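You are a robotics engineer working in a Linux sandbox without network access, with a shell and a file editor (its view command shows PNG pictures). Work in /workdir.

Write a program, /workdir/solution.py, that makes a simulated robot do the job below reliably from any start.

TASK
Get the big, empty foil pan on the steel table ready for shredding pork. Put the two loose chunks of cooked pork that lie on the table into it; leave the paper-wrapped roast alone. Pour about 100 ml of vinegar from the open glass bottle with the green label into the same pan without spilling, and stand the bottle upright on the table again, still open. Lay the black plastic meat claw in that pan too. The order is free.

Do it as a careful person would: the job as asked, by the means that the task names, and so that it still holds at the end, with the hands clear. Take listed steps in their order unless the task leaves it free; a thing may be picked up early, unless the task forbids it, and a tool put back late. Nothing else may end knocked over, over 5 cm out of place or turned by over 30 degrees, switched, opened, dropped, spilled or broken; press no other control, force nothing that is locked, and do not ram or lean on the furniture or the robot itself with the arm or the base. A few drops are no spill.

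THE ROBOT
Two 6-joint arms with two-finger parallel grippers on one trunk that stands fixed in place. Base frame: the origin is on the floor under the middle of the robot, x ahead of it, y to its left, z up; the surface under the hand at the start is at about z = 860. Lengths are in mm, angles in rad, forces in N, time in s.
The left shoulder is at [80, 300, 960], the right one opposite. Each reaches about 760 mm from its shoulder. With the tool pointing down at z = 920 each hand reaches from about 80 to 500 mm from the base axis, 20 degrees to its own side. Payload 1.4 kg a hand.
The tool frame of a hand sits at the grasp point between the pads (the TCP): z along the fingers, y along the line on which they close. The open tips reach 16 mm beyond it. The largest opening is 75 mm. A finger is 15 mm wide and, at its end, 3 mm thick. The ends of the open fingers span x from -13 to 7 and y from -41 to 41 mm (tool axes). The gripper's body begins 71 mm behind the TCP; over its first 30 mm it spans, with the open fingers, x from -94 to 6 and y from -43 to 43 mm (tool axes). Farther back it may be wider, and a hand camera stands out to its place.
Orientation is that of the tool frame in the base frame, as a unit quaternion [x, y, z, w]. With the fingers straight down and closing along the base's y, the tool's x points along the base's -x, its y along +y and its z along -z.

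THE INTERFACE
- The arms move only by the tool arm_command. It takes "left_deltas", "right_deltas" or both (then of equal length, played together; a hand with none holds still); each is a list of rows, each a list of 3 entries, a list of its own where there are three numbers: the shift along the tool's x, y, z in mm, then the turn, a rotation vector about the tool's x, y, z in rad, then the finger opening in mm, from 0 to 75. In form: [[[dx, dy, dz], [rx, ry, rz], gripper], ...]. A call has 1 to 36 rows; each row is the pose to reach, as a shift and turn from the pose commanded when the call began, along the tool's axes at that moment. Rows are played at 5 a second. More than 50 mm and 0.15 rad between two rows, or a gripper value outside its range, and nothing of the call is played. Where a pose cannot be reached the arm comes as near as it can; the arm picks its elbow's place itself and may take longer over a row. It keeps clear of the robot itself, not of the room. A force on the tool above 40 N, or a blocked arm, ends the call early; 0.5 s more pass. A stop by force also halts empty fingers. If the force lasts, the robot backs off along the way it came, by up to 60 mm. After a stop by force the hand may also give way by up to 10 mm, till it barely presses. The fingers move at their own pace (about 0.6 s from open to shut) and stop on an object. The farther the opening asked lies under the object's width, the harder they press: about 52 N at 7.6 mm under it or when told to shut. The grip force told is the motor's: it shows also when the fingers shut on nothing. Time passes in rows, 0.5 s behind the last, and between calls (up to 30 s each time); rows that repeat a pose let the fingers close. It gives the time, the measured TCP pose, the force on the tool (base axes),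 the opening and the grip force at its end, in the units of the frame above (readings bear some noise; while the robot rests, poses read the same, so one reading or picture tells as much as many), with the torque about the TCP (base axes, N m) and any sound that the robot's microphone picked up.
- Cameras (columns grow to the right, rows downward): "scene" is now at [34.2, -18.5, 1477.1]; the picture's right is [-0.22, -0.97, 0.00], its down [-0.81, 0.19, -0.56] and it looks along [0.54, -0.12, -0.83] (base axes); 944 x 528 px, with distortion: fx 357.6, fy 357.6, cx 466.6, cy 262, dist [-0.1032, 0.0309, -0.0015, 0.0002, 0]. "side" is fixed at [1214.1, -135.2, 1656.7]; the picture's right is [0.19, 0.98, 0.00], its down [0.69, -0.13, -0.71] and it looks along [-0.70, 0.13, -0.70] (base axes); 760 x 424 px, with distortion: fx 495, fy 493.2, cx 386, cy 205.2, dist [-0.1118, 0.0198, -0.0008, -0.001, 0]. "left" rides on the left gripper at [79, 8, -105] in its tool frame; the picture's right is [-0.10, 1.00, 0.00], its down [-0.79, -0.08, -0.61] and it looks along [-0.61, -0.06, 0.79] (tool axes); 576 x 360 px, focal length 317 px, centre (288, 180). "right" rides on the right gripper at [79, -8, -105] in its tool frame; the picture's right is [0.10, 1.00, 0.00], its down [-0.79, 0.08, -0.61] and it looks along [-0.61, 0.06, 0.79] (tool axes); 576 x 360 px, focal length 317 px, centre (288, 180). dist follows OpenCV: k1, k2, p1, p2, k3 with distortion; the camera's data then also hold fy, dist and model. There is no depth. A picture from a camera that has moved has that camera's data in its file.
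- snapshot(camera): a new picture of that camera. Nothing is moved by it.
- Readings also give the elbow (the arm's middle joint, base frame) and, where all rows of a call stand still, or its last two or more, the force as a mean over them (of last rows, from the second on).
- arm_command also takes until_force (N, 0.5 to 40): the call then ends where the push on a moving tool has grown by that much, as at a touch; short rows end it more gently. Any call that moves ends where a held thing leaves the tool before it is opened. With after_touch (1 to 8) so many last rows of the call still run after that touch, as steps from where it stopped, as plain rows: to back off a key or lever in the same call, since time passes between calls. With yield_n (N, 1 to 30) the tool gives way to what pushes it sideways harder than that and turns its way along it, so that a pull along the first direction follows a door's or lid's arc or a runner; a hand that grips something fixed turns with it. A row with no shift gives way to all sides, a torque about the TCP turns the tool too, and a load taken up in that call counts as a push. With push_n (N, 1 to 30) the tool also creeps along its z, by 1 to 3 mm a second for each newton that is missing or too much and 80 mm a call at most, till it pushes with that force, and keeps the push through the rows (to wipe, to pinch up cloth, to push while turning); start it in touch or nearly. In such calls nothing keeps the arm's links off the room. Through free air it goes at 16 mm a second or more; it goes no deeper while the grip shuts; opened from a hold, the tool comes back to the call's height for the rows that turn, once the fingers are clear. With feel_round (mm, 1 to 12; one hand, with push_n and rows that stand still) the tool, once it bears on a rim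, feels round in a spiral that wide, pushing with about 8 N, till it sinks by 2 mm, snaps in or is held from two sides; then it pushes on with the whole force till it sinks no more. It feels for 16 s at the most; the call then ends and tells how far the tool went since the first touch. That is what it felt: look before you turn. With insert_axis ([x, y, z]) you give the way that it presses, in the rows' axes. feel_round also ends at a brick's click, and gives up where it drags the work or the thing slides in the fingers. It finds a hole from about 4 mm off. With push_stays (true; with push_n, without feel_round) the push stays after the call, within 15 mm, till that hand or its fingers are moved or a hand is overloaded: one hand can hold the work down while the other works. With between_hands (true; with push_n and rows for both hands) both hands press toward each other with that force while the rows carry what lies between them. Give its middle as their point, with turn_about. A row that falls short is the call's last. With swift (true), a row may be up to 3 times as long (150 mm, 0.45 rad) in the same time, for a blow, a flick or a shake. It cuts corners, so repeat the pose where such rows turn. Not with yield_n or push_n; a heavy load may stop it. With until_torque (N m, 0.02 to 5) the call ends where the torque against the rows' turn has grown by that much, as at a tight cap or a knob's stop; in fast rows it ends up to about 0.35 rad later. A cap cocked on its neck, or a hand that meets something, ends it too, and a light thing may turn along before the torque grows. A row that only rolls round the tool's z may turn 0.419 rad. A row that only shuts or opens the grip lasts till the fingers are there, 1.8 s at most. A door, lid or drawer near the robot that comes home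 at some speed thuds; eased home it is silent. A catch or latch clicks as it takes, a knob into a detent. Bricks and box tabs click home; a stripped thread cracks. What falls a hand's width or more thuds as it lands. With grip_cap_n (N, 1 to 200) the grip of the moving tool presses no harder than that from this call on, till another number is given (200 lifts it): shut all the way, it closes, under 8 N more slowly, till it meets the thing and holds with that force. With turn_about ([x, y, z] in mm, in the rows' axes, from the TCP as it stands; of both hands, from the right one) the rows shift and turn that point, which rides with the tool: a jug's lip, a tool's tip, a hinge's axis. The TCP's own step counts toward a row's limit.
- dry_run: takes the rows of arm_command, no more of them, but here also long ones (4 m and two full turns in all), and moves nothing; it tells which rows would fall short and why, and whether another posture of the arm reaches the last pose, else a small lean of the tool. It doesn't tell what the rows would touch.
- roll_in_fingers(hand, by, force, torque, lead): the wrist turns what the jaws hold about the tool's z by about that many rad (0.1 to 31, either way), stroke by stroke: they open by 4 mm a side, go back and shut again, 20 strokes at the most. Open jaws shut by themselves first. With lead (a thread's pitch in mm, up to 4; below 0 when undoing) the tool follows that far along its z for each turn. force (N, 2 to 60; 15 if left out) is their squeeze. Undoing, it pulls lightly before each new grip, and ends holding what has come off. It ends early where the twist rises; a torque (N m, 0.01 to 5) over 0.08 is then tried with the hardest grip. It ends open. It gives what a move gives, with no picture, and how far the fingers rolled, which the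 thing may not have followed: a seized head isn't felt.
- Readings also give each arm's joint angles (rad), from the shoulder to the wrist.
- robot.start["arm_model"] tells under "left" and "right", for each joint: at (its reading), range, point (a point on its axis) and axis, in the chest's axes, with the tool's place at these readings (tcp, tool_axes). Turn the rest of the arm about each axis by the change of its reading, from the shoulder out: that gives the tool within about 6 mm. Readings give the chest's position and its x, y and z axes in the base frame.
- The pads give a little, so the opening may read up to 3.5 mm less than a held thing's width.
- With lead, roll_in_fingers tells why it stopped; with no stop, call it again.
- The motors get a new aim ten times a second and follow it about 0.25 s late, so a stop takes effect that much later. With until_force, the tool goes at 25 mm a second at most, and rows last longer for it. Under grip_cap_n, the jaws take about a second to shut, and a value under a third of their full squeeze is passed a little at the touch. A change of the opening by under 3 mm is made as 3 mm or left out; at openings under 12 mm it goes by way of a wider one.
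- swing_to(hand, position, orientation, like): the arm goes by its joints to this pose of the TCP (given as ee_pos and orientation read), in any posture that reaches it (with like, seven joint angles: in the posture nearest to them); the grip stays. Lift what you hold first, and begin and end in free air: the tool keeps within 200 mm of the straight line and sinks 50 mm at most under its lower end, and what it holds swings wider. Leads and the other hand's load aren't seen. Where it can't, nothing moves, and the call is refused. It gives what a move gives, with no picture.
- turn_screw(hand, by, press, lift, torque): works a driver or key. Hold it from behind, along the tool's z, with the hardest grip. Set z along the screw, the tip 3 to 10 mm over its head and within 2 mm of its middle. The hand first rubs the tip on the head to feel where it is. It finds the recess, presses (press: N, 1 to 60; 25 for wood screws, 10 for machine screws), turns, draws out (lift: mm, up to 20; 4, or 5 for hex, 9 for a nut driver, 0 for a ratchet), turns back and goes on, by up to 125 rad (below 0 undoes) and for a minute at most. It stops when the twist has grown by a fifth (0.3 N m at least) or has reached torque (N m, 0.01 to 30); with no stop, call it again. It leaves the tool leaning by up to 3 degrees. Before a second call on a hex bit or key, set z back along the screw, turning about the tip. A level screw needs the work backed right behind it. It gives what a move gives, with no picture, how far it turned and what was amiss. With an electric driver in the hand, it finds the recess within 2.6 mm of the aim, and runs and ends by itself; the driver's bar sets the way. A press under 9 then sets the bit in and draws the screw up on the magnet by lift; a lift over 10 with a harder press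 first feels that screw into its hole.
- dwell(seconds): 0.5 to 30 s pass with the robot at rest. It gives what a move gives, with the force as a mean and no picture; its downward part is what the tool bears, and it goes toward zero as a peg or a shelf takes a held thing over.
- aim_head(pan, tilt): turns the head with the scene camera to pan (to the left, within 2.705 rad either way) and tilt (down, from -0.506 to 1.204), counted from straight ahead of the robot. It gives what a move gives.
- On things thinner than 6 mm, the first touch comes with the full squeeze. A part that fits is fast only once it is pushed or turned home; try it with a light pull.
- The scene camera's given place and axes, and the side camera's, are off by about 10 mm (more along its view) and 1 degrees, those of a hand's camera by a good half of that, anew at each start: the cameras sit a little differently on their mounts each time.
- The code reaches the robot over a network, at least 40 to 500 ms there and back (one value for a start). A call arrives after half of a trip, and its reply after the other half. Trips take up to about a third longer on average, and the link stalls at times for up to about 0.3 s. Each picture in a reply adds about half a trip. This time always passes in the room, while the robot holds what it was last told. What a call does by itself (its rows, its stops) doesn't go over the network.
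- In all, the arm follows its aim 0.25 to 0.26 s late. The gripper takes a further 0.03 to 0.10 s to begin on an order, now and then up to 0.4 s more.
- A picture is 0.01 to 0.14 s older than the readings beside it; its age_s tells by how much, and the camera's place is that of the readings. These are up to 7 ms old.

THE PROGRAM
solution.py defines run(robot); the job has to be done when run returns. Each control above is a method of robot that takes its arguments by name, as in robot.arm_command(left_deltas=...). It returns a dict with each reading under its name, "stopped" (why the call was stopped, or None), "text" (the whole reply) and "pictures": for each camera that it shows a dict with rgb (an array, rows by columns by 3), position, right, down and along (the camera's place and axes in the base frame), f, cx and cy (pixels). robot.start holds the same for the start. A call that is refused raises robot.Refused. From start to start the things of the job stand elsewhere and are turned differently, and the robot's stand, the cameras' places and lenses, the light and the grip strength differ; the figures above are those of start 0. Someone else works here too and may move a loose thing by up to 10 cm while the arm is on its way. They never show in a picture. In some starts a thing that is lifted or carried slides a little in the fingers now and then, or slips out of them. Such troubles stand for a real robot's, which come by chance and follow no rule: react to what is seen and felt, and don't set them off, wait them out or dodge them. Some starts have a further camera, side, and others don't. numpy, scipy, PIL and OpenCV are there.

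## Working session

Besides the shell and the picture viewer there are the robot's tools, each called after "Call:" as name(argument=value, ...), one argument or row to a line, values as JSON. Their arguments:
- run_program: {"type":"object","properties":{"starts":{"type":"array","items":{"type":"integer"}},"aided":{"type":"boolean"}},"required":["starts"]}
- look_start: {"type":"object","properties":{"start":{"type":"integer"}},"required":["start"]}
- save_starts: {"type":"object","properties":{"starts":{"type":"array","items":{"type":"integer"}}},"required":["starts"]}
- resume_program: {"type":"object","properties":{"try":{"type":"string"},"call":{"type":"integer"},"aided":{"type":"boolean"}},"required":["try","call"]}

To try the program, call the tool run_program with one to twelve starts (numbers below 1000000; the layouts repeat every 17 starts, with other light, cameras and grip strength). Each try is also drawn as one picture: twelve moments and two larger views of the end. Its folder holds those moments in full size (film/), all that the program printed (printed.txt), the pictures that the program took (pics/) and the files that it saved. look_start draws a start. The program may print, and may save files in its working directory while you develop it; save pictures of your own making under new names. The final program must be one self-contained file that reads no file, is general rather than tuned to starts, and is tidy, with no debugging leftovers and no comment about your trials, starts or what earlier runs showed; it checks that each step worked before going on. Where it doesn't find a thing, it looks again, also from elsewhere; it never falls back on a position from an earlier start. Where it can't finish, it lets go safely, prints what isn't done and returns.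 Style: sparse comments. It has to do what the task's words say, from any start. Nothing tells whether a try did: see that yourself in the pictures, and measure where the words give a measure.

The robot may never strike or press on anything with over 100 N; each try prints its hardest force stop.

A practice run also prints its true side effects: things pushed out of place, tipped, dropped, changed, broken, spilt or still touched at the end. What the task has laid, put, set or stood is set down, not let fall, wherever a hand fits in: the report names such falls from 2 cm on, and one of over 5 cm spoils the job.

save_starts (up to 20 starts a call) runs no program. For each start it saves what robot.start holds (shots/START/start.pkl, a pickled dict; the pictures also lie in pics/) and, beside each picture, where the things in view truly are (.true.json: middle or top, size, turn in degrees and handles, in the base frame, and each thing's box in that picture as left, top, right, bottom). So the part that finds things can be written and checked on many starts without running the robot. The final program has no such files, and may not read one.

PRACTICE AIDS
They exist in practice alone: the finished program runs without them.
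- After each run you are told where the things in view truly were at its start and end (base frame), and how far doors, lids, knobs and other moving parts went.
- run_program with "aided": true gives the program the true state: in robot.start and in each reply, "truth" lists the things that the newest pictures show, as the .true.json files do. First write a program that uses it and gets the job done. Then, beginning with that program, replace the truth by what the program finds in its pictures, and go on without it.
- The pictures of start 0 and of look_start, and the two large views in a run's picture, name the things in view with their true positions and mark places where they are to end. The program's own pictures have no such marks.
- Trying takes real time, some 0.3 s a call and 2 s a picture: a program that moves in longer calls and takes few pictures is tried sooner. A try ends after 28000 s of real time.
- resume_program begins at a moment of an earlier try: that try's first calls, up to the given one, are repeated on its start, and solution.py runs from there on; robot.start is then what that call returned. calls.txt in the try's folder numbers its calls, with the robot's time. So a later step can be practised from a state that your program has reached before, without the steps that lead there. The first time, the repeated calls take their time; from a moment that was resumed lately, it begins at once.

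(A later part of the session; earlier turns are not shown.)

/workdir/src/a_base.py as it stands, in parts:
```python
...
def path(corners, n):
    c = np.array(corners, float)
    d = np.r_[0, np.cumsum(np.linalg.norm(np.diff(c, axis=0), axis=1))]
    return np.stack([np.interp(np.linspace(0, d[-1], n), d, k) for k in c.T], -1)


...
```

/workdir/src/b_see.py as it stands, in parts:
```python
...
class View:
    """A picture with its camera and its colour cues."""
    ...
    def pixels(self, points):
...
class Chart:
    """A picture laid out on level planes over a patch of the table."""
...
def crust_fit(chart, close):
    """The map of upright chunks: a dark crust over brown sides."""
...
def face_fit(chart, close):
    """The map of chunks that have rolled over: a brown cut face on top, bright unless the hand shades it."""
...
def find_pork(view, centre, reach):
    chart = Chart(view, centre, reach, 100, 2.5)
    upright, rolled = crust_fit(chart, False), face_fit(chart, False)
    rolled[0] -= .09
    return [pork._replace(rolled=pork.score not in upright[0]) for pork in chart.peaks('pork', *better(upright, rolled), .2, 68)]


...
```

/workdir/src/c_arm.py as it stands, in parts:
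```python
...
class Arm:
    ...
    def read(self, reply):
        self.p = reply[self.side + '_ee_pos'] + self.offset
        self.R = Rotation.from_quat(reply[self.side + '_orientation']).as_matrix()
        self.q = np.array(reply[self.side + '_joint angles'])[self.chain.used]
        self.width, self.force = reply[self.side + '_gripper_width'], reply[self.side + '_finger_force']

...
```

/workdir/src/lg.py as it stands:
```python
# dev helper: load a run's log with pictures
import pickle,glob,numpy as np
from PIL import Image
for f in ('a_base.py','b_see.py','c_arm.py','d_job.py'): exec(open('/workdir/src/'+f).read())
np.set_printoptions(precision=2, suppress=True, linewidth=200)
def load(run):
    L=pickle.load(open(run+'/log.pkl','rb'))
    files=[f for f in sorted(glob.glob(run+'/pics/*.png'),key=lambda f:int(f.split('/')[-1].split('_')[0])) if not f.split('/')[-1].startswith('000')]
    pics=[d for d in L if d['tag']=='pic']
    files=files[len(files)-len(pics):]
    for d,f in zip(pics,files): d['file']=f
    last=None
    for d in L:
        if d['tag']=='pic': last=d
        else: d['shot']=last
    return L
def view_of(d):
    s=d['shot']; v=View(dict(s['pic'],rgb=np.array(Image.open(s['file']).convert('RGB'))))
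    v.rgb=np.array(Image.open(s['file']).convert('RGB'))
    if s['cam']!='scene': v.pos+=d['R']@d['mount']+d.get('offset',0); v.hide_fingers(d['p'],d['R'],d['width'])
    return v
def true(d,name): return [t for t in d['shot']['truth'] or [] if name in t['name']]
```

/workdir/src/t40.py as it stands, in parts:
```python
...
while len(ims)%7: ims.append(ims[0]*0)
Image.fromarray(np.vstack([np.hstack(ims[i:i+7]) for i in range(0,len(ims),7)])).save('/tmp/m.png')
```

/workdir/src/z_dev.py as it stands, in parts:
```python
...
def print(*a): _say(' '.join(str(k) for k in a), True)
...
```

```bash
cd /workdir/src; cat > t44.py <<'E'
exec(open('lg.py').read())
import os
out=[]
for r in sorted(glob.glob('../runs/0*')):
    if not os.path.exists(r+'/log.pkl') or r[8:11] in('009','010','011','013','014'): continue
    L=load(r); seen=set()
    ov={id(d['shot']) for d in L if d['tag'] in('over','pan')}
    for d in L:
        if d['tag']!='pic' or d['cam']!='scene' or not d['truth'] or id(d) in ov: continue
        T=[t for t in d['truth'] if 'piece' in t['name']]
        key=str([(np.round(np.array(t['centre'])/8),t['tilt']//20) for t in T])
        if key in seen or any(t['centre'][2]>920 for t in T): continue
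        seen.add(key); out.append((r[8:]+' '+d['file'][-13:-10],d['file'],d['pic'],T))
pickle.dump(out,open('heads.pkl','wb')); print(len(out))
E
python t44.py; cat > t45.py <<'E'
exec(open('lg.py').read())
import sys
def note(*a,**k): pass
if len(sys.argv)>1: exec(open(sys.argv[1]).read())
from collections import defaultdict
G=defaultdict(list); F=[]; ims=[]
for name,f,pic,T in pickle.load(open('heads.pkl','rb')):
    rgb=np.array(Image.open(f).convert('RGB')); v=View(dict(pic,rgb=rgb))
    fs=find_pork(v,(570,0),(250,600)); used=set()
    for t in T:
        c=[f for f in fs if np.linalg.norm(f.at[:2]-t['centre'][:2])<52]
        f=max(c,key=lambda f:f.score,default=None); s=f.score if f else 0
        used.add(id(f)); inpan=t['centre'][2]>=889 and t['tilt']<30 or t['centre'][2]>=892 and t['size'][0]<60
        G[t['size'][0],'rolled' if t['tilt']>40 else 'up','pan' if inpan else 'table'].append((round(s,2),name,bool(f.rolled) if f else None))
        if s<.34 and not inpan and not(t['size'][0]>60 and t['tilt']>40):
            u=v.pixels(np.array(t['centre'])).astype(int); c=cv2.resize(rgb[u[1]-45:u[1]+45,u[0]-45:u[0]+45],None,fx=2,fy=2,interpolation=cv2.INTER_CUBIC)
            cv2.putText(c,'%s %.2f'%(name.replace('_start',' '),s),(2,12),0,.4,(255,0,0)); ims.append(c)
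    F+=[(round(f.score,2),name,f.at[:2].round().tolist(),bool(f.rolled)) for f in fs if id(f) not in used]
for k in sorted(G): A=sorted(G[k],key=lambda a:a[0]); print(k,len(A),np.percentile([a[0] for a in A],[0,5,25,50]),'flag',sum(a[2]==True for a in A),A[:4])
print('false',sorted(F)[::-1][:8])
if ims:
    while len(ims)%7: ims.append(ims[0]*0)
    Image.fromarray(np.vstack([np.hstack(ims[i:i+7]) for i in range(0,len(ims),7)])).save('/tmp/m.png')
E
python t45.py
```

```text
159
(55.0, 'rolled', 'pan') 3 [0.45 0.45 0.45 0.45] flag 3 [(0.45, '021_start39 092', True), (0.45, '021_start39 128', True), (0.55, '022_start12 197', True)]
(55.0, 'rolled', 'table') 39 [0.27 0.29 0.35 0.41] flag 38 [(0.27, '023_start5 072', True), (0.27, '024_start5 223', True), (0.29, '024_start0 153', True), (0.33, '015_start0 087', True)]
(55.0, 'up', 'pan') 38 [0.33 0.36 0.43 0.46] flag 0 [(0.33, '021_start63 089', False), (0.33, '021_start63 123', False), (0.36, '020_start46 117', False), (0.4, '021_start202 123', False)]
(55.0, 'up', 'table') 79 [0.36 0.39 0.41 0.43] flag 1 [(0.36, '024_start3 285', False), (0.37, '023_start12 185', True), (0.37, '024_start3 232', False), (0.39, '020_start22 009', False)]
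(65.0, 'rolled', 'table') 11 [0.34 0.34 0.36 0.37] flag 5 [(0.34, '017_start0 035', False), (0.35, '017_start0 058', False), (0.36, '017_start0 143', True), (0.37, '017_start0 121', True)]
(65.0, 'up', 'pan') 47 [0.26 0.29 0.34 0.37] flag 0 [(0.26, '020_start11 084', False), (0.26, '020_start11 117', False), (0.27, '021_start63 123', False), (0.32, '015_start13 128', False)]
(65.0, 'up', 'table') 101 [0.28 0.34 0.38 0.41] flag 2 [(0.28, '024_start0 094', False), (0.33, '015_start0 061', False), (0.33, '015_start0 087', False), (0.33, '017_start12 080', False)]
false [(0.29, '023_start12 185', [465.0, -528.0], False), (0.28, '024_start0 041', [428.0, -228.0], False), (0.27, '023_start0 041', [435.0, -220.0], False), (0.25, '023_start0 092', [448.0, -168.0], True), (0.23, '024_start3 232', [342.0, -432.0], False), (0.22, '023_start12 241', [410.0, -482.0], True), (0.22, '017_start5 151', [470.0, -98.0], False), (0.22, '017_start5 130', [470.0, -98.0], False)]
```

View /tmp/m.png

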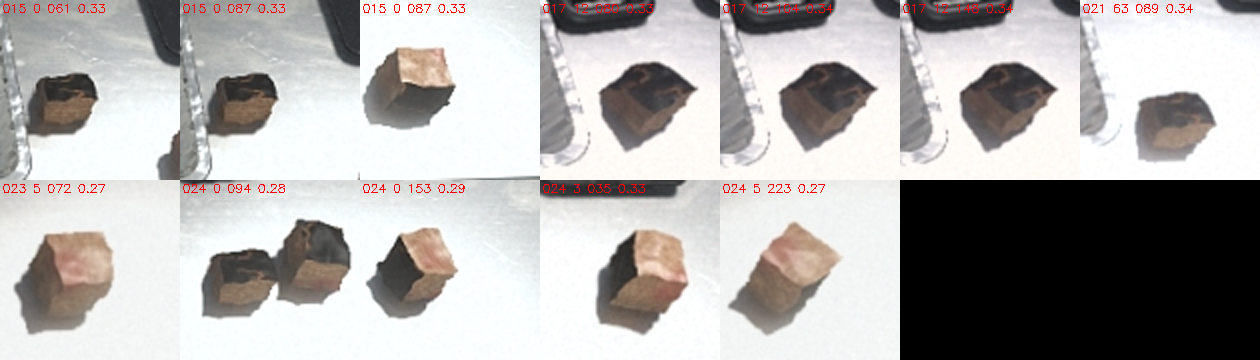

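```bash
cd /workdir/src; cat > t46.py <<'E'
exec(open('lg.py').read())
def note(*a,**k): pass
ims=[]
for name,f,pic,T in pickle.load(open('heads.pkl','rb')):
    if name[:3] not in('023','024','022','015','017') and '39' not in name: continue
    rgb=np.array(Image.open(f).convert('RGB')); v=View(dict(pic,rgb=rgb))
    chart = Chart(v,(570,0),(250,600), 100, 2.5)
    U,Rr=crust_fit(chart, False), face_fit(chart, False)
    for t in T:
        near=np.linalg.norm(chart.spots-t['centre'][:2],axis=2)<85
        other=[o for o in T if o is not t]
        if other: near&=np.linalg.norm(chart.spots-t['centre'][:2],axis=2)<np.linalg.norm(chart.spots-other[0]['centre'][:2],axis=2)
        iu,ir=[np.unravel_index((m[0]*near).argmax(),near.shape) for m in (U,Rr)]
        if U[0][iu]>.17 and Rr[0][ir]>.17:
            du,dr=[np.linalg.norm(chart.spots[i]-v.pos[:2]) for i in (iu,ir)]
            print(name,int(t['size'][0]),'t%d'%t['tilt'],'up %.2f face %.2f face farther by %.0f apart %.0f'%(U[0][iu],Rr[0][ir],dr-du,np.linalg.norm(chart.spots[iu]-chart.spots[ir])))
            u=v.pixels(np.array(t['centre'])).astype(int); c=cv2.resize(rgb[u[1]-45:u[1]+45,u[0]-45:u[0]+45],None,fx=1.6,fy=1.6,interpolation=cv2.INTER_CUBIC)
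            cv2.putText(c,name.replace('_start',' '),(2,12),0,.4,(255,0,0)); ims.append(c)
while len(ims)%9: ims.append(ims[0]*0)
Image.fromarray(np.vstack([np.hstack(ims[i:i+9]) for i in range(0,len(ims),9)])).save('/tmp/m.png')
E
python t46.py
```

```text
015_start0 009 55 t0 up 0.41 face 0.23 face farther by -41 apart 42
015_start0 061 65 t0 up 0.33 face 0.23 face farther by -32 apart 32
015_start0 061 55 t0 up 0.42 face 0.22 face farther by -43 apart 44
015_start0 087 65 t0 up 0.33 face 0.23 face farther by -32 apart 32
015_start12 009 55 t0 up 0.43 face 0.29 face farther by -52 apart 54
015_start12 100 55 t0 up 0.42 face 0.26 face farther by -52 apart 54
015_start13 010 55 t0 up 0.45 face 0.20 face farther by -39 apart 40
015_start13 128 65 t0 up 0.32 face 0.26 face farther by -27 apart 28
015_start9 009 55 t0 up 0.43 face 0.28 face farther by -43 apart 44
015_start9 092 55 t0 up 0.47 face 0.34 face farther by -43 apart 44
015_start9 130 65 t0 up 0.33 face 0.22 face farther by -30 apart 30
015_start9 130 55 t0 up 0.47 face 0.34 face farther by -43 apart 44
017_start0 010 55 t0 up 0.41 face 0.21 face farther by -41 apart 42
017_start0 035 55 t0 up 0.42 face 0.20 face farther by -43 apart 44
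017_start0 081 65 t156 up 0.19 face 0.52 face farther by 19 apart 26
017_start0 121 65 t156 up 0.20 face 0.46 face farther by 23 apart 30
017_start0 143 65 t156 up 0.19 face 0.45 face farther by 23 apart 30
017_start12 009 55 t0 up 0.43 face 0.29 face farther by -52 apart 54
017_start12 034 55 t0 up 0.43 face 0.27 face farther by -52 apart 54
017_start12 104 55 t90 up 0.21 face 0.57 face farther by 12 apart 20
017_start12 148 55 t90 up 0.23 face 0.54 face farther by 45 apart 45
017_start5 082 65 t156 up 0.22 face 0.52 face farther by 22 apart 22
017_start5 105 65 t156 up 0.22 face 0.52 face farther by 22 apart 22
017_start5 130 65 t156 up 0.38 face 0.42 face farther by -54 apart 58
017_start5 151 65 t156 up 0.38 face 0.42 face farther by -54 apart 58
021_start39 010 55 t0 up 0.43 face 0.28 face farther by -44 apart 45
021_start39 092 55 t90 up 0.22 face 0.54 face farther by -44 apart 48
021_start39 128 65 t0 up 0.35 face 0.25 face farther by -30 apart 30
021_start39 128 55 t90 up 0.22 face 0.54 face farther by -44 apart 48
022_start12 197 55 t90 up 0.21 face 0.64 face farther by -48 apart 50
023_start0 010 55 t0 up 0.41 face 0.23 face farther by -41 apart 42
023_start0 041 65 t0 up 0.27 face 0.31 face farther by 57 apart 79
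023_start0 092 55 t90 up 0.25 face 0.39 face farther by -5 apart 59
023_start12 009 55 t0 up 0.42 face 0.29 face farther by -52 apart 54
023_start12 068 55 t0 up 0.45 face 0.49 face farther by -55 apart 55
023_start12 185 55 t0 up 0.34 face 0.46 face farther by -62 apart 64
023_start12 241 55 t0 up 0.39 face 0.41 face farther by -51 apart 51
023_start5 036 55 t90 up 0.20 face 0.44 face farther by 46 apart 47
023_start5 072 55 t90 up 0.18 face 0.36 face farther by 28 apart 39
023_start5 135 55 t174 up 0.17 face 0.50 face farther by 46 apart 46
024_start0 010 55 t0 up 0.42 face 0.25 face farther by -43 apart 44
024_start0 041 65 t0 up 0.28 face 0.45 face farther by 50 apart 69
024_start0 094 65 t0 up 0.29 face 0.20 face farther by -40 apart 44
024_start0 130 65 t0 up 0.38 face 0.23 face farther by 26 apart 69
024_start0 153 55 t90 up 0.18 face 0.38 face farther by 17 apart 21
024_start3 009 55 t0 up 0.43 face 0.31 face farther by -48 apart 49
024_start3 035 55 t90 up 0.22 face 0.42 face farther by 45 apart 48
024_start3 077 55 t0 up 0.44 face 0.46 face farther by -56 apart 57
024_start3 106 55 t0 up 0.41 face 0.47 face farther by -48 apart 48
024_start3 168 55 t0 up 0.45 face 0.24 face farther by -50 apart 51
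024_start3 191 55 t90 up 0.19 face 0.52 face farther by 20 apart 23
024_start3 232 55 t0 up 0.37 face 0.39 face farther by -56 apart 57
024_start3 285 55 t0 up 0.36 face 0.32 face farther by -47 apart 50
024_start5 040 55 t90 up 0.20 face 0.44 face farther by 49 apart 49
024_start5 080 55 t0 up 0.43 face 0.18 face farther by -48 apart 48
024_start5 200 55 t0 up 0.40 face 0.26 face farther by -47 apart 48
024_start5 223 55 t90 up 0.25 face 0.36 face farther by 42 apart 43
```

View /tmp/m.png

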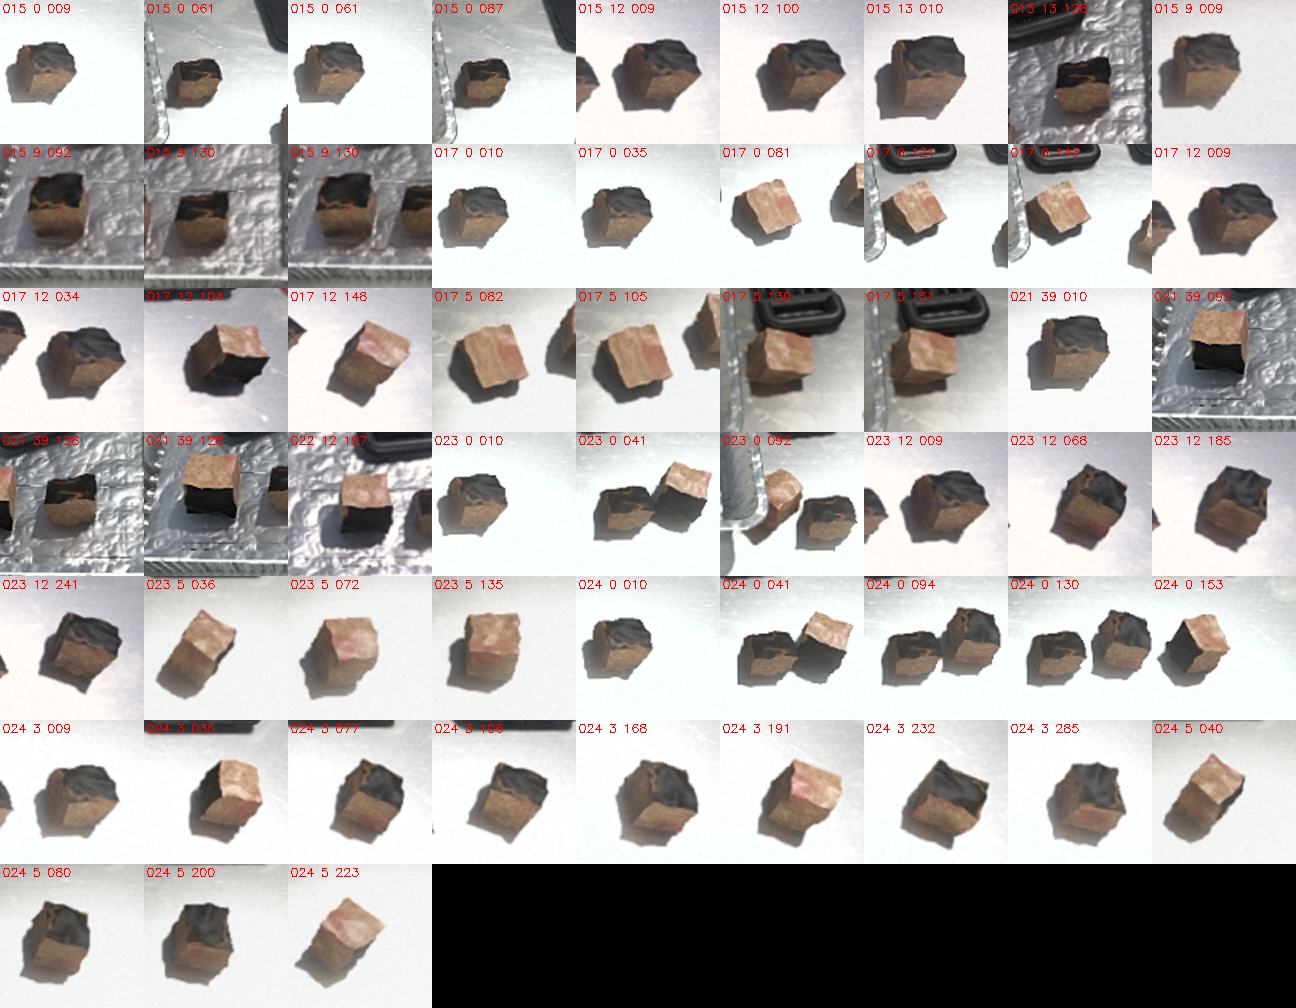

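```bash
cd /workdir/src && wc -l *.py build.sh && cat build.sh && cat a_base.py
```

```text
    76 a_base.py
   355 b_see.py
   210 c_arm.py
   556 d_job.py
    22 lg.py
    14 t1.py
    19 t10.py
    11 t11.py
    16 t12.py
    15 t13.py
    20 t14.py
    31 t15.py
    17 t16.py
    32 t17.py
    30 t18.py
    19 t19.py
    15 t2.py
    27 t20.py
     9 t21.py
    21 t22.py
    17 t23.py
    17 t24.py
    10 t25.py
    22 t26.py
    14 t27.py
    19 t28.py
    24 t29.py
    29 t3.py
     7 t30.py
    15 t31.py
    19 t32.py
    19 t33.py
    14 t34.py
    25 t35.py
    15 t36.py
    21 t37.py
     9 t38.py
    22 t39.py
    10 t4.py
    17 t40.py
    15 t41.py
    25 t42.py
    19 t43.py
    14 t44.py
    23 t45.py
    20 t46.py
    12 t5.py
    10 t6.py
     8 t7.py
    22 t8.py
    13 t9.py
    30 test_hand.py
    15 test_head.py
     8 tr.py
    20 x1.py
     4 x2.py
     9 x3.py
    40 x4.py
     8 x5.py
    33 x6.py
    46 z_dev.py
     6 build.sh
  2260 total
#!/bin/bash
# build.sh dev [pics 0/1] [extra.py] | build.sh final
cd /workdir/src
if [ "$1" = final ]; then cat a_base.py b_see.py c_arm.py d_job.py | grep -v '^ *note(' > ../solution.py
else (cat a_base.py b_see.py c_arm.py d_job.py $3 z_dev.py; echo "_PICS = ${2:-1}") > ../solution.py; fi
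python -m py_compile ../solution.py
"""Put the pork chunks and the meat claw into the foil pan, and pour 100 ml of vinegar into it."""
from collections import namedtuple
from contextlib import suppress

import cv2
import numpy as np
from scipy.spatial.transform import Rotation

TABLE = 860.
PAN_HALF, PAN_HEIGHT, PAN_SLOPE = np.array([265., 165.]), 80., 45.
PORK_HALF, PORK_HEIGHT = 28., 52.
CLAW_BAR = 10.
BOTTLE_RADIUS, BOTTLE_HEIGHT, BOTTLE_RING, LABEL_TOP = 33., 233., 219., 125.
UP = np.array([0., 0., 1.])

Thing = namedtuple('Thing', 'kind at yaw score rolled', defaults=[False])


def unit(v):
    return np.asarray(v, float) / np.linalg.norm(v, axis=-1, keepdims=True)


def rot(v):
    return Rotation.from_rotvec(np.asarray(v, float)).as_matrix()


def rotvec(R):
    return Rotation.from_matrix(R).as_rotvec()


def spin(degrees):
    return rot(np.multiply.outer(np.radians(degrees), UP))


def bearing(v):
    return np.degrees(np.arctan2(v[..., 1], v[..., 0]))


def wrap(angle, period=360.):
    return (angle + period / 2) % period - period / 2


def tool(heading, lean, roll=0.):
    """Fingers leaning from straight down toward a heading, then rolled about themselves (degrees)."""
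    return spin(heading) @ rot(np.multiply.outer(np.radians(lean), [0, -1, 0])) @ np.diag([-1., 1, -1]) @ spin(roll)


def combinations(*choices):
    return [k.ravel() for k in np.meshgrid(*choices)]


def path(corners, n):
    c = np.array(corners, float)
    d = np.r_[0, np.cumsum(np.linalg.norm(np.diff(c, axis=0), axis=1))]
    return np.stack([np.interp(np.linspace(0, d[-1], n), d, k) for k in c.T], -1)


def box(x, y, half_x, half_y, corner=0.):
    """Signed distance from a rounded rectangle."""
    dx, dy = np.abs(x) - half_x + corner, np.abs(y) - half_y + corner
    return np.hypot(np.maximum(dx, 0), np.maximum(dy, 0)) + np.minimum(np.maximum(dx, dy), 0) - corner


def climb(score, x, spread, rounds=10, n=300):
    """Maximise a vectorised score by the cross-entropy method."""
    rng = np.random.default_rng(0)
    best = x = np.array(x, float)
    spread = np.array(spread, float)
    for _ in range(rounds):
        X = x + spread * rng.standard_normal((n, len(x)))
        X[0] = best
        s = score(X)
        elite = X[np.argsort(-s)[:n // 10]]
        best, x, spread = elite[0], elite.mean(0), .3 * spread + .7 * elite.std(0)
    return best, s.max()
```

```bash
cd /workdir/src && cat b_see.py
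```

```text
# ---------------------------------------------------------------- seeing

# Outline of an open finger as the hand camera sees it (tool frame).
FINGER = np.array([[-60, 37.5, -58], [-38, 37.5, -25], [-10.7, 37.5, 16], [3.5, 37.5, 16], [3.5, 40, 16],
                   [2, 44, -2], [4, 50, -25], [8, 59, -48], [8, 70, -66]])


def blur(img, sigma):
    return cv2.GaussianBlur(img, (0, 0), sigma)


def ramp(x, low, high):
    return np.clip((x - low) / (high - low), 0, 1)


def sample(img, uv):
    grid = np.ascontiguousarray(uv.reshape(-1, uv.shape[-2], 2), np.float32)
    out = cv2.remap(img, grid, None, cv2.INTER_LINEAR, borderMode=cv2.BORDER_REPLICATE)
    return out.reshape(uv.shape[:-1] + img.shape[2:])


class View:
    """A picture with its camera and its colour cues."""

    def __init__(self, picture):
        self.pos = np.array(picture['position'], float)
        self.axes = np.array([picture['right'], picture['down'], picture['along']], float)
        self.focal = np.array([picture['f'], picture.get('fy', picture['f'])])
        self.centre = np.array([picture['cx'], picture['cy']])
        self.dist = np.array(picture.get('dist', np.zeros(5)), float)
        rgb = blur(np.asarray(picture['rgb'], np.float32), .6) + 8
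        plain = rgb[(rgb.min(2) > 60) & (rgb.max(2) < 245)]
        if len(plain):
            rgb /= np.median(plain / plain.mean(1, keepdims=True), 0)
            rgb *= 140 / np.median(plain)
        self.log = np.log(rgb)
        r, g, b = np.moveaxis(self.log, 2, 0)
        self.grey = (r + g + b) / 3
        self.green = ramp(np.minimum(g - r, 2 * (g - b)), .08, .3)
        self.brown = ramp(r - b, .1, .22) * ramp(g - b, .01, .05) * ramp(r - g, .03, .08)
        self.free = np.ones(r.shape, np.float32)
        self.free[[0, -1]] = self.free[:, [0, -1]] = 0

    def pixels(self, points):
        c = (np.asarray(points, float) - self.pos) @ self.axes.T
        x, y = np.moveaxis(c[..., :2] / np.maximum(c[..., 2:], 1), -1, 0)
        r = np.minimum(x * x + y * y, 4)
        k1, k2, p1, p2, k3 = self.dist
        return np.stack([x * k + 2 * p1 * x * y + p2 * (r + 2 * x * x),
                         y * k + 2 * p2 * x * y + p1 * (r + 2 * y * y)], -1) * self.focal + self.centre

    def hide_fingers(self, p, R, opening):
        hidden = np.zeros(self.free.shape, np.uint8)
        bases = []
        for sign in (1, -1):
            uv = self.pixels(p + (FINGER + [0, opening / 2 - 37.5, 0]) * [1, sign, 1] @ R.T)
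            cv2.fillPoly(hidden, [np.r_[uv, [uv[-1] + [0, 300], uv[0] + [0, 300]]].astype(np.int32)], 1)
            bases.append(uv[-2, 1])
        hidden[int(max(bases)):] = 1
        self.free[cv2.dilate(hidden, np.ones((7, 7), np.uint8)) > 0] = 0


def camera_shift(view, grey, p, R):
    """Where a hand camera sits on its mount (tool frame), from the outline of the open fingers."""
    outline = path(FINGER[1:7], 50)

    def score(shift):
        total = 0
        for sign in (1, -1):
            uv = view.pixels(p + (outline * [1, sign, 1] - shift[:, None]) @ R.T)
            step = np.gradient(uv, axis=1)
            normal = sign * step[..., ::-1] * [1, -1] / np.linalg.norm(step, axis=-1, keepdims=True)
            for k in (1.5, 5):
                total += np.clip(sample(grey, uv + k * normal) - sample(grey, uv - k * normal), -.5, .5).mean(1)
        return total / 2

    shift, fit = climb(score, [0, 0, 0], [6, 6, 6], 12)
    return shift if fit > .6 else np.zeros(3)


def crust_shape(x, y):
    return box(x, y, 21, 25, 6) < 0


def band_shape(x, y):
    return box(x, y, 13, 25, 6) < 0


def face_shape(x, y):
    return box(x, y, 26, 26, 4) < 0


def claw_shape(x, y):
    """The origin is in the middle of the handle bar, and the tines point along x."""
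    loop = (np.abs(box(x - 50, y, 50, 49, 17)) < 11) & (x < 48)
    tines = (x > 50) & (np.abs(y) < 55) & (np.abs(y % 18.4 - 9.2) < np.minimum(6, (111 - x) / 5))
    return loop | tines | (box(x - 47, y, 7, 53) < 0)


class Chart:
    """A picture laid out on level planes over a patch of the table."""

    def __init__(self, view, centre, reach, margin, res):
        self.view, self.res, self.pad = view, res, int(margin / res)
        self.grid = np.stack(np.meshgrid(*[c + res * np.arange(-n, n + 1) for c, n in zip(
            centre, (np.ones(2) * reach / res).astype(int) + self.pad)], indexing='ij'), -1)
        self.spots = self.grid[self.pad:-self.pad, self.pad:-self.pad]
        self.local = np.stack(np.meshgrid(*[res * np.arange(-self.pad, self.pad + 1)] * 2, indexing='ij'), -1)

    def layer(self, img, height):
        uv = self.view.pixels(np.dstack([self.grid, np.full(self.grid.shape[:2], TABLE + height)]))
        return sample(img, uv), sample(self.view.free, uv)

    def share(self, img, height, radius):
        """The mean of a cue over a disc round each spot."""
        values, free = self.layer(img, height)
        disc = (np.linalg.norm(self.local, axis=2) < radius).astype(np.float32)
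        return cv2.matchTemplate(values * free, disc / disc.sum(), cv2.TM_CCORR)

    def match(self, img, height, shape, yaws, contrast):
        """How well a shape that is lower in img than its surroundings fits at each spot, and at which yaw."""
        values, free = self.layer(img, height)
        sigma = 10 / self.res
        around = blur(values * free, sigma) / (blur(free, sigma) + 1e-4)
        edges = np.tanh((around - values) / contrast) * free
        scores = []
        for yaw in yaws:
            mask = shape(*np.moveaxis(self.local @ spin(yaw)[:2, :2], 2, 0)).astype(np.float32)
            template = mask - blur(mask, sigma)
            scores.append(cv2.matchTemplate(edges, template / np.abs(template).sum(), cv2.TM_CCORR))
        return np.array([np.max(scores, 0), np.asarray(yaws)[np.argmax(scores, 0)]])

    def peaks(self, kind, score, yaw, least, apart):
        found, score = [], score.copy()
        while score.max() > least and len(found) < 4:
            i = np.unravel_index(score.argmax(), score.shape)
            found.append(Thing(kind, np.r_[self.spots[i], TABLE], yaw[i], float(score[i])))
            score[np.linalg.norm(self.spots - self.spots[i], axis=2) < apart] = -1
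        return found


def find_pan(view, centre, reach, yaws=range(-90, 90, 4)):
    crinkle = np.log(blur(np.abs(view.grey - blur(view.grey, 1.5)), 2) + .004)
    calm = np.percentile(crinkle, 20)
    plain = cv2.dilate(np.maximum(ramp(view.grey, 4.7, 4.3), ramp(np.ptp(view.log, axis=2), .15, .3)),
                       np.ones((7, 7), np.uint8))
    foil = ramp(crinkle - calm, .2, .8) * (1 - plain)
    chart = Chart(view, centre, reach, 380, 5)
    values, free = chart.layer(foil, PAN_HEIGHT)
    scores = []
    for yaw in yaws:
        d = box(*np.moveaxis(chart.local @ spin(yaw)[:2, :2], 2, 0), *PAN_HALF + 5, 40)
        inside, outside = (d < 0) & (d > -70), (d > 0) & (d < 50)
        template = (inside / inside.sum() - outside / outside.sum()).astype(np.float32)
        scores.append(cv2.matchTemplate(values * free, template, cv2.TM_CCORR))
    found = chart.peaks('pan', np.max(scores, 0), np.asarray(yaws)[np.argmax(scores, 0)], .3, 300)
    return [fit_rim(view, pan) for pan in found[:1]]


def fit_rim(view, pan):
    """Refine the pan's place on its bright rim, whose apparent size may be a little off."""
    t = np.linspace(-.8, .8, 25)
    edge = np.r_[np.c_[t, 0 * t + 1], np.c_[t, 0 * t - 1], np.c_[0 * t + 1, t], np.c_[0 * t - 1, t]]
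    normal = np.trunc(edge)

    def score(X):
        def grey(out):
            flat = edge * PAN_HALF * (1 + X[:, None, 3:]) + out * normal
            points = np.pad(flat, ((0, 0), (0, 0), (0, 1))) @ spin(pan.yaw + X[:, 2]).mT
            return sample(view.grey, view.pixels(points + pan.at + PAN_HEIGHT * UP + X[:, None, :3] * [1, 1, 0]))
        rim = (grey(-3) + grey(-7)) / 2
        ridge = sum(np.clip(rim - grey(out), -.15, .25).mean(1) for out in (5, 12, -18))
        return ridge - 6 * np.sum(X[:, 3:] ** 2, 1)

    X = climb(score, np.zeros(5), [15, 10, 2, .04, .025], 12, 1200)[0]
    return pan._replace(at=pan.at + X[:3] * [1, 1, 0], yaw=pan.yaw + X[2])


def better(first, second):
    """Of two maps of score and yaw, the better one at each spot."""
    return np.where(first[0] > second[0], first, second)


def crust_fit(chart, close):
    """The map of upright chunks: a dark crust over brown sides."""
    brown = chart.view.brown
    dark = chart.view.log[..., 0] + .4 * blur(brown, 2)
    fit = chart.match(dark, PORK_HEIGHT - 3, crust_shape, range(-90, 90, 6), .25)
    if close:
        # Seen from low down, a crust that slopes away shrinks to a band.
        sight = bearing(chart.spots.mean((0, 1)) - chart.view.pos[:2])
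        band = chart.match(dark, PORK_HEIGHT - 3, band_shape, sight + range(-42, 43, 6), .25)
        band[0] -= .08
        fit = better(fit, band)
    fit[0] *= ramp(chart.share(brown, 20, 32), .05, .25) * ramp(chart.share(brown, 20, 100), .4, .25)
    return fit


def face_fit(chart, close):
    """The map of chunks that have rolled over: a brown cut face on top, bright unless the hand shades it."""
    brown = chart.view.brown
    bright = blur(brown, 1) * (1 if close else .4 + ramp(chart.view.log[..., 0], 4.3, 5.3))
    fit = chart.match(-bright, PORK_HEIGHT + 1, face_shape, range(-48, 48, 6), .2)
    fit[0] *= ramp(chart.share(brown, PORK_HEIGHT, 20), .7, .95) * ramp(chart.share(brown, 20, 100), .5, .3)
    return fit


def shows_crust(view, pork, side):
    """Whether a rolled chunk is black on the side that lies so many degrees from its yaw."""
    patch = np.c_[tuple(combinations([PORK_HALF], np.linspace(-15, 15, 6), np.linspace(15, 38, 6)))]
    note('crust', side, sample(view.brown, view.pixels(pork.at + patch @ spin(pork.yaw + side).T)).mean())
    return sample(view.brown, view.pixels(pork.at + patch @ spin(pork.yaw + side).T)).mean() < .6


def find_pork(view, centre, reach):
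    chart = Chart(view, centre, reach, 100, 2.5)
    upright, rolled = crust_fit(chart, False), face_fit(chart, False)
    rolled[0] -= .09
    return [pork._replace(rolled=pork.score not in upright[0]) for pork in chart.peaks('pork', *better(upright, rolled), .2, 68)]


def refind_pork(view, pork, reach):
    """Chunks like this one and near it, in a hand's picture."""
    chart = Chart(view, pork.at[:2], reach, 100, 1.25)
    if pork.rolled:
        return chart.peaks('pork', *face_fit(chart, True), .2, 50)
    return [centre_pork(view, seen) for seen in chart.peaks('pork', *crust_fit(chart, True), .2, 50)]


def centre_pork(view, pork):
    """The point to grasp. A crust that slopes away looks short, so go by its near edge where that shows."""
    axes = spin(pork.yaw + 90 * np.round((bearing(pork.at - view.pos) - pork.yaw) / 90))
    x = np.arange(-42, 6, .5)
    grid = np.stack(np.meshgrid(x, np.arange(-18, 19, 3.), [PORK_HEIGHT - 3]), -1)[:, :, 0]
    red = blur(sample(view.log[..., 0], view.pixels(pork.at + grid @ axes.T)), 3).mean(0)
    shift = np.clip(x[np.diff(red).argmin()] + 15, -9, 2) if red.max() - red[-1] > .7 else -6
    return pork._replace(at=pork.at + shift * axes[:, 0])


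def find_claw(view, centre, reach, res=3., yaws=range(-180, 180, 6)):
    chart = Chart(view, centre, reach, 140, res)
    return chart.peaks('claw', *chart.match(view.grey, CLAW_BAR, claw_shape, yaws, .2), .2, 100)


def height_error(view, claw, reach):
    """How much higher a hand camera is than it reads, from the claw's apparent size."""
    chart, errors = Chart(view, claw.at[:2], reach + 30, 140, 2), np.arange(-28, 29, 2.)
    fits = [chart.match(view.grey, CLAW_BAR - error, claw_shape, claw.yaw + np.arange(-12, 13, 3), .2)[0].max()
            for error in errors]
    note('height', errors[np.argmax(fits)], max(fits))
    return errors[np.argmax(fits)] if max(fits) > .3 else 0.


def opaque(view, usual):
    """What stands out from a steel top or a pale wall of the usual grey."""
    return np.max([ramp(np.ptp(view.log, axis=2), .2, .35), ramp(usual - view.grey, .45, .8),
                   ramp(view.grey - usual, .15, .3)], 0)


def find_bottle(view, centre, reach):
    """A green label on a tall body, under a lone green ring."""
    chart = Chart(view, centre, reach, 80, 3)
    solid = opaque(view, blur(view.grey, 25))
    body = np.min([chart.share(solid, height, 26) for height in (10, 55, 100)], 0)
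    label = np.min([chart.share(view.green, height, 30) for height in (35, 70, 105)], 0)
    ring = chart.share(view.green, BOTTLE_RING, 20)
    halo = chart.share(view.green, BOTTLE_RING, 75) * (75 / 20) ** 2 - ring
    score = ramp(body, .12, .3) * ramp(label, 0, .25) * (.3 + ramp(ring, 0, .4)) * ramp(halo, .8, .3)
    return chart.peaks('bottle', score, 0 * score, .35, 100)


def flanks(view, spine, axis, radii):
    """Pixels at multiples of the bottle's outline round these points, by multiple, side and point."""
    width = np.cross(axis, spine - view.pos)
    width /= np.sqrt(np.maximum(np.sum(width ** 2, 2, keepdims=True) / BOTTLE_RADIUS ** 2 - 1, .1))
    return view.pixels(spine + np.multiply.outer(np.outer(radii, [1, -1]), width))


def flank_fit(view, spine, axis):
    """How well the outline lies on outermost edges. The pale label stands out less than the dark vinegar."""
    uv = flanks(view, spine, axis, (.96, .98, .992, 1.04, 1.02, 1.008, 1.07, 1.1, 1.14))
    inner, outer, beyond = np.split(sample(view.grey, uv), 3)
    free = sample(view.free, uv[6])

    def edge(step):
        return np.maximum(*[(np.tanh(step / contrast) * free).mean((0, 3)) for contrast in (.15, -.7)]).mean(0)

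    return edge(inner - outer) - .6 * edge(outer[1] - beyond)


def fit_bottle(view, guess, reach):
    """The bottle's foot and axis from its two sides and its label's upper edge, as a hand camera sees them."""
    ahead = unit((guess - view.pos) * [1, 1, 0])
    across = np.cross(UP, ahead)
    heights = np.linspace(35, 95, 12)[:, None]
    turns = np.linspace(0, 2 * np.pi, 48, endpoint=False)[:, None]
    hoop = BOTTLE_RADIUS * (np.sin(turns) * across + np.cos(turns) * ahead)
    body, ring = opaque(view, np.median(view.grey[view.free > 0])), blur(view.green, 2.5)

    def pose(X):
        axis = UP + X[:, 2:3] * across + X[:, 3:4] * ahead
        return (guess + X[:, :1] * across + X[:, 1:2] * ahead + 70 * (UP - axis) + X[:, 4:] * axis)[:, None], axis[:, None]

    def score(X):
        foot, axis = pose(X)
        spine = foot + (heights - X[:, None, 4:]) * axis
        inner, outer = np.split(flanks(view, spine, axis, (.92, .85, .7, .4, 1., 1.08, 1.25, 1.55)), 2)
        total = ((sample(body, inner) - sample(body, outer)) * sample(view.free, outer)).mean((0, 1, 3))
        total += flank_fit(view, spine, axis)
        total += .5 * sample(ring, view.pixels(foot + BOTTLE_RING * axis + .42 * hoop)).mean(1)
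        for band in (2, -2, 6, -6, 14, -14):
            edge = view.pixels(foot + (LABEL_TOP - band) * axis + hoop[13:36])
            total += np.sign(band) * sample(view.green, edge).mean(1) / 6
        return total - 2 * X[:, 3] ** 2 - np.sum((X[:, [1, 4]] / (45 + 2 * reach)) ** 2, 1)

    fits = [climb(score, [side, 0, 0, 0, 0], [12, 15, .06, .06, 15], 14) for side in np.arange(-reach, reach + 1, 20)]
    best, fit = max(fits, key=lambda f: f[1])
    foot, axis = pose(best[None])
    return foot[0, 0], unit(axis[0, 0]), fit


def gauge(view, p, R, depth, label):
    """On the upright bottle in the fingers: how far ahead of the TCP it is now, and how high over the TCP
    the label and the vinegar end (nan where unseen). The arguments tell what was seen last."""
    across = R[:, 1]
    up = unit(UP - across * across[2])
    ahead = np.cross(across, up)
    heights = np.linspace(-57, -5, 30)[:, None]

    def pose(X):
        return (p + X[:, :1] * across + X[:, 1:2] * ahead)[:, None], (up + X[:, 2:3] * across + X[:, 3:] * ahead)[:, None]

    def score(X):
        centre, axis = pose(X)
        return flank_fit(view, centre + heights * axis, axis) - np.sum(((X - [0, depth, 0, 0]) / [4, 45, .15, .2]) ** 2, 1)

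    best, fit = max((climb(score, [0, depth + k, 0, 0], [1, 3, .015, .02]) for k in (-12, -6, 0, 6)), key=lambda f: f[1])
    centre, axis = [k[0, 0] for k in pose(best[None])]
    rise, turns = np.arange(-75, 60, .25), np.radians(np.arange(-66, 67, 2))[:, None]
    wall = BOTTLE_RADIUS * (np.sin(turns) * across - np.cos(turns) * ahead)

    def upper_edge(cue, hoop, least, weight=1.):
        values = sample(cue, view.pixels(centre + rise[:, None, None] * axis + hoop)) - .5
        kernel = np.r_[np.linspace(0, 1, 24), 0, np.linspace(-1, 0, 24)][:, None] / 12
        step = ramp(cv2.filter2D(values, -1, kernel), .5, 1).mean(1)
        i = np.argmax(step * weight)
        note('gauge', best, fit, rise[i], step[i])
        return rise[i] if fit > .2 and step[i] > least else np.nan

    red = view.log[..., 0] - view.log[..., 1]
    green = np.maximum(view.green, ramp(-red, .03, .1) * ramp(view.grey, 3.9, 3.5))
    return (best[1], upper_edge(green, wall - np.outer(wall @ axis, axis), .02, 1 / (1 + ((rise - label) / 25) ** 2)),
            upper_edge(ramp(red, .04, .12), wall - np.outer(wall @ UP, axis), .06))
```

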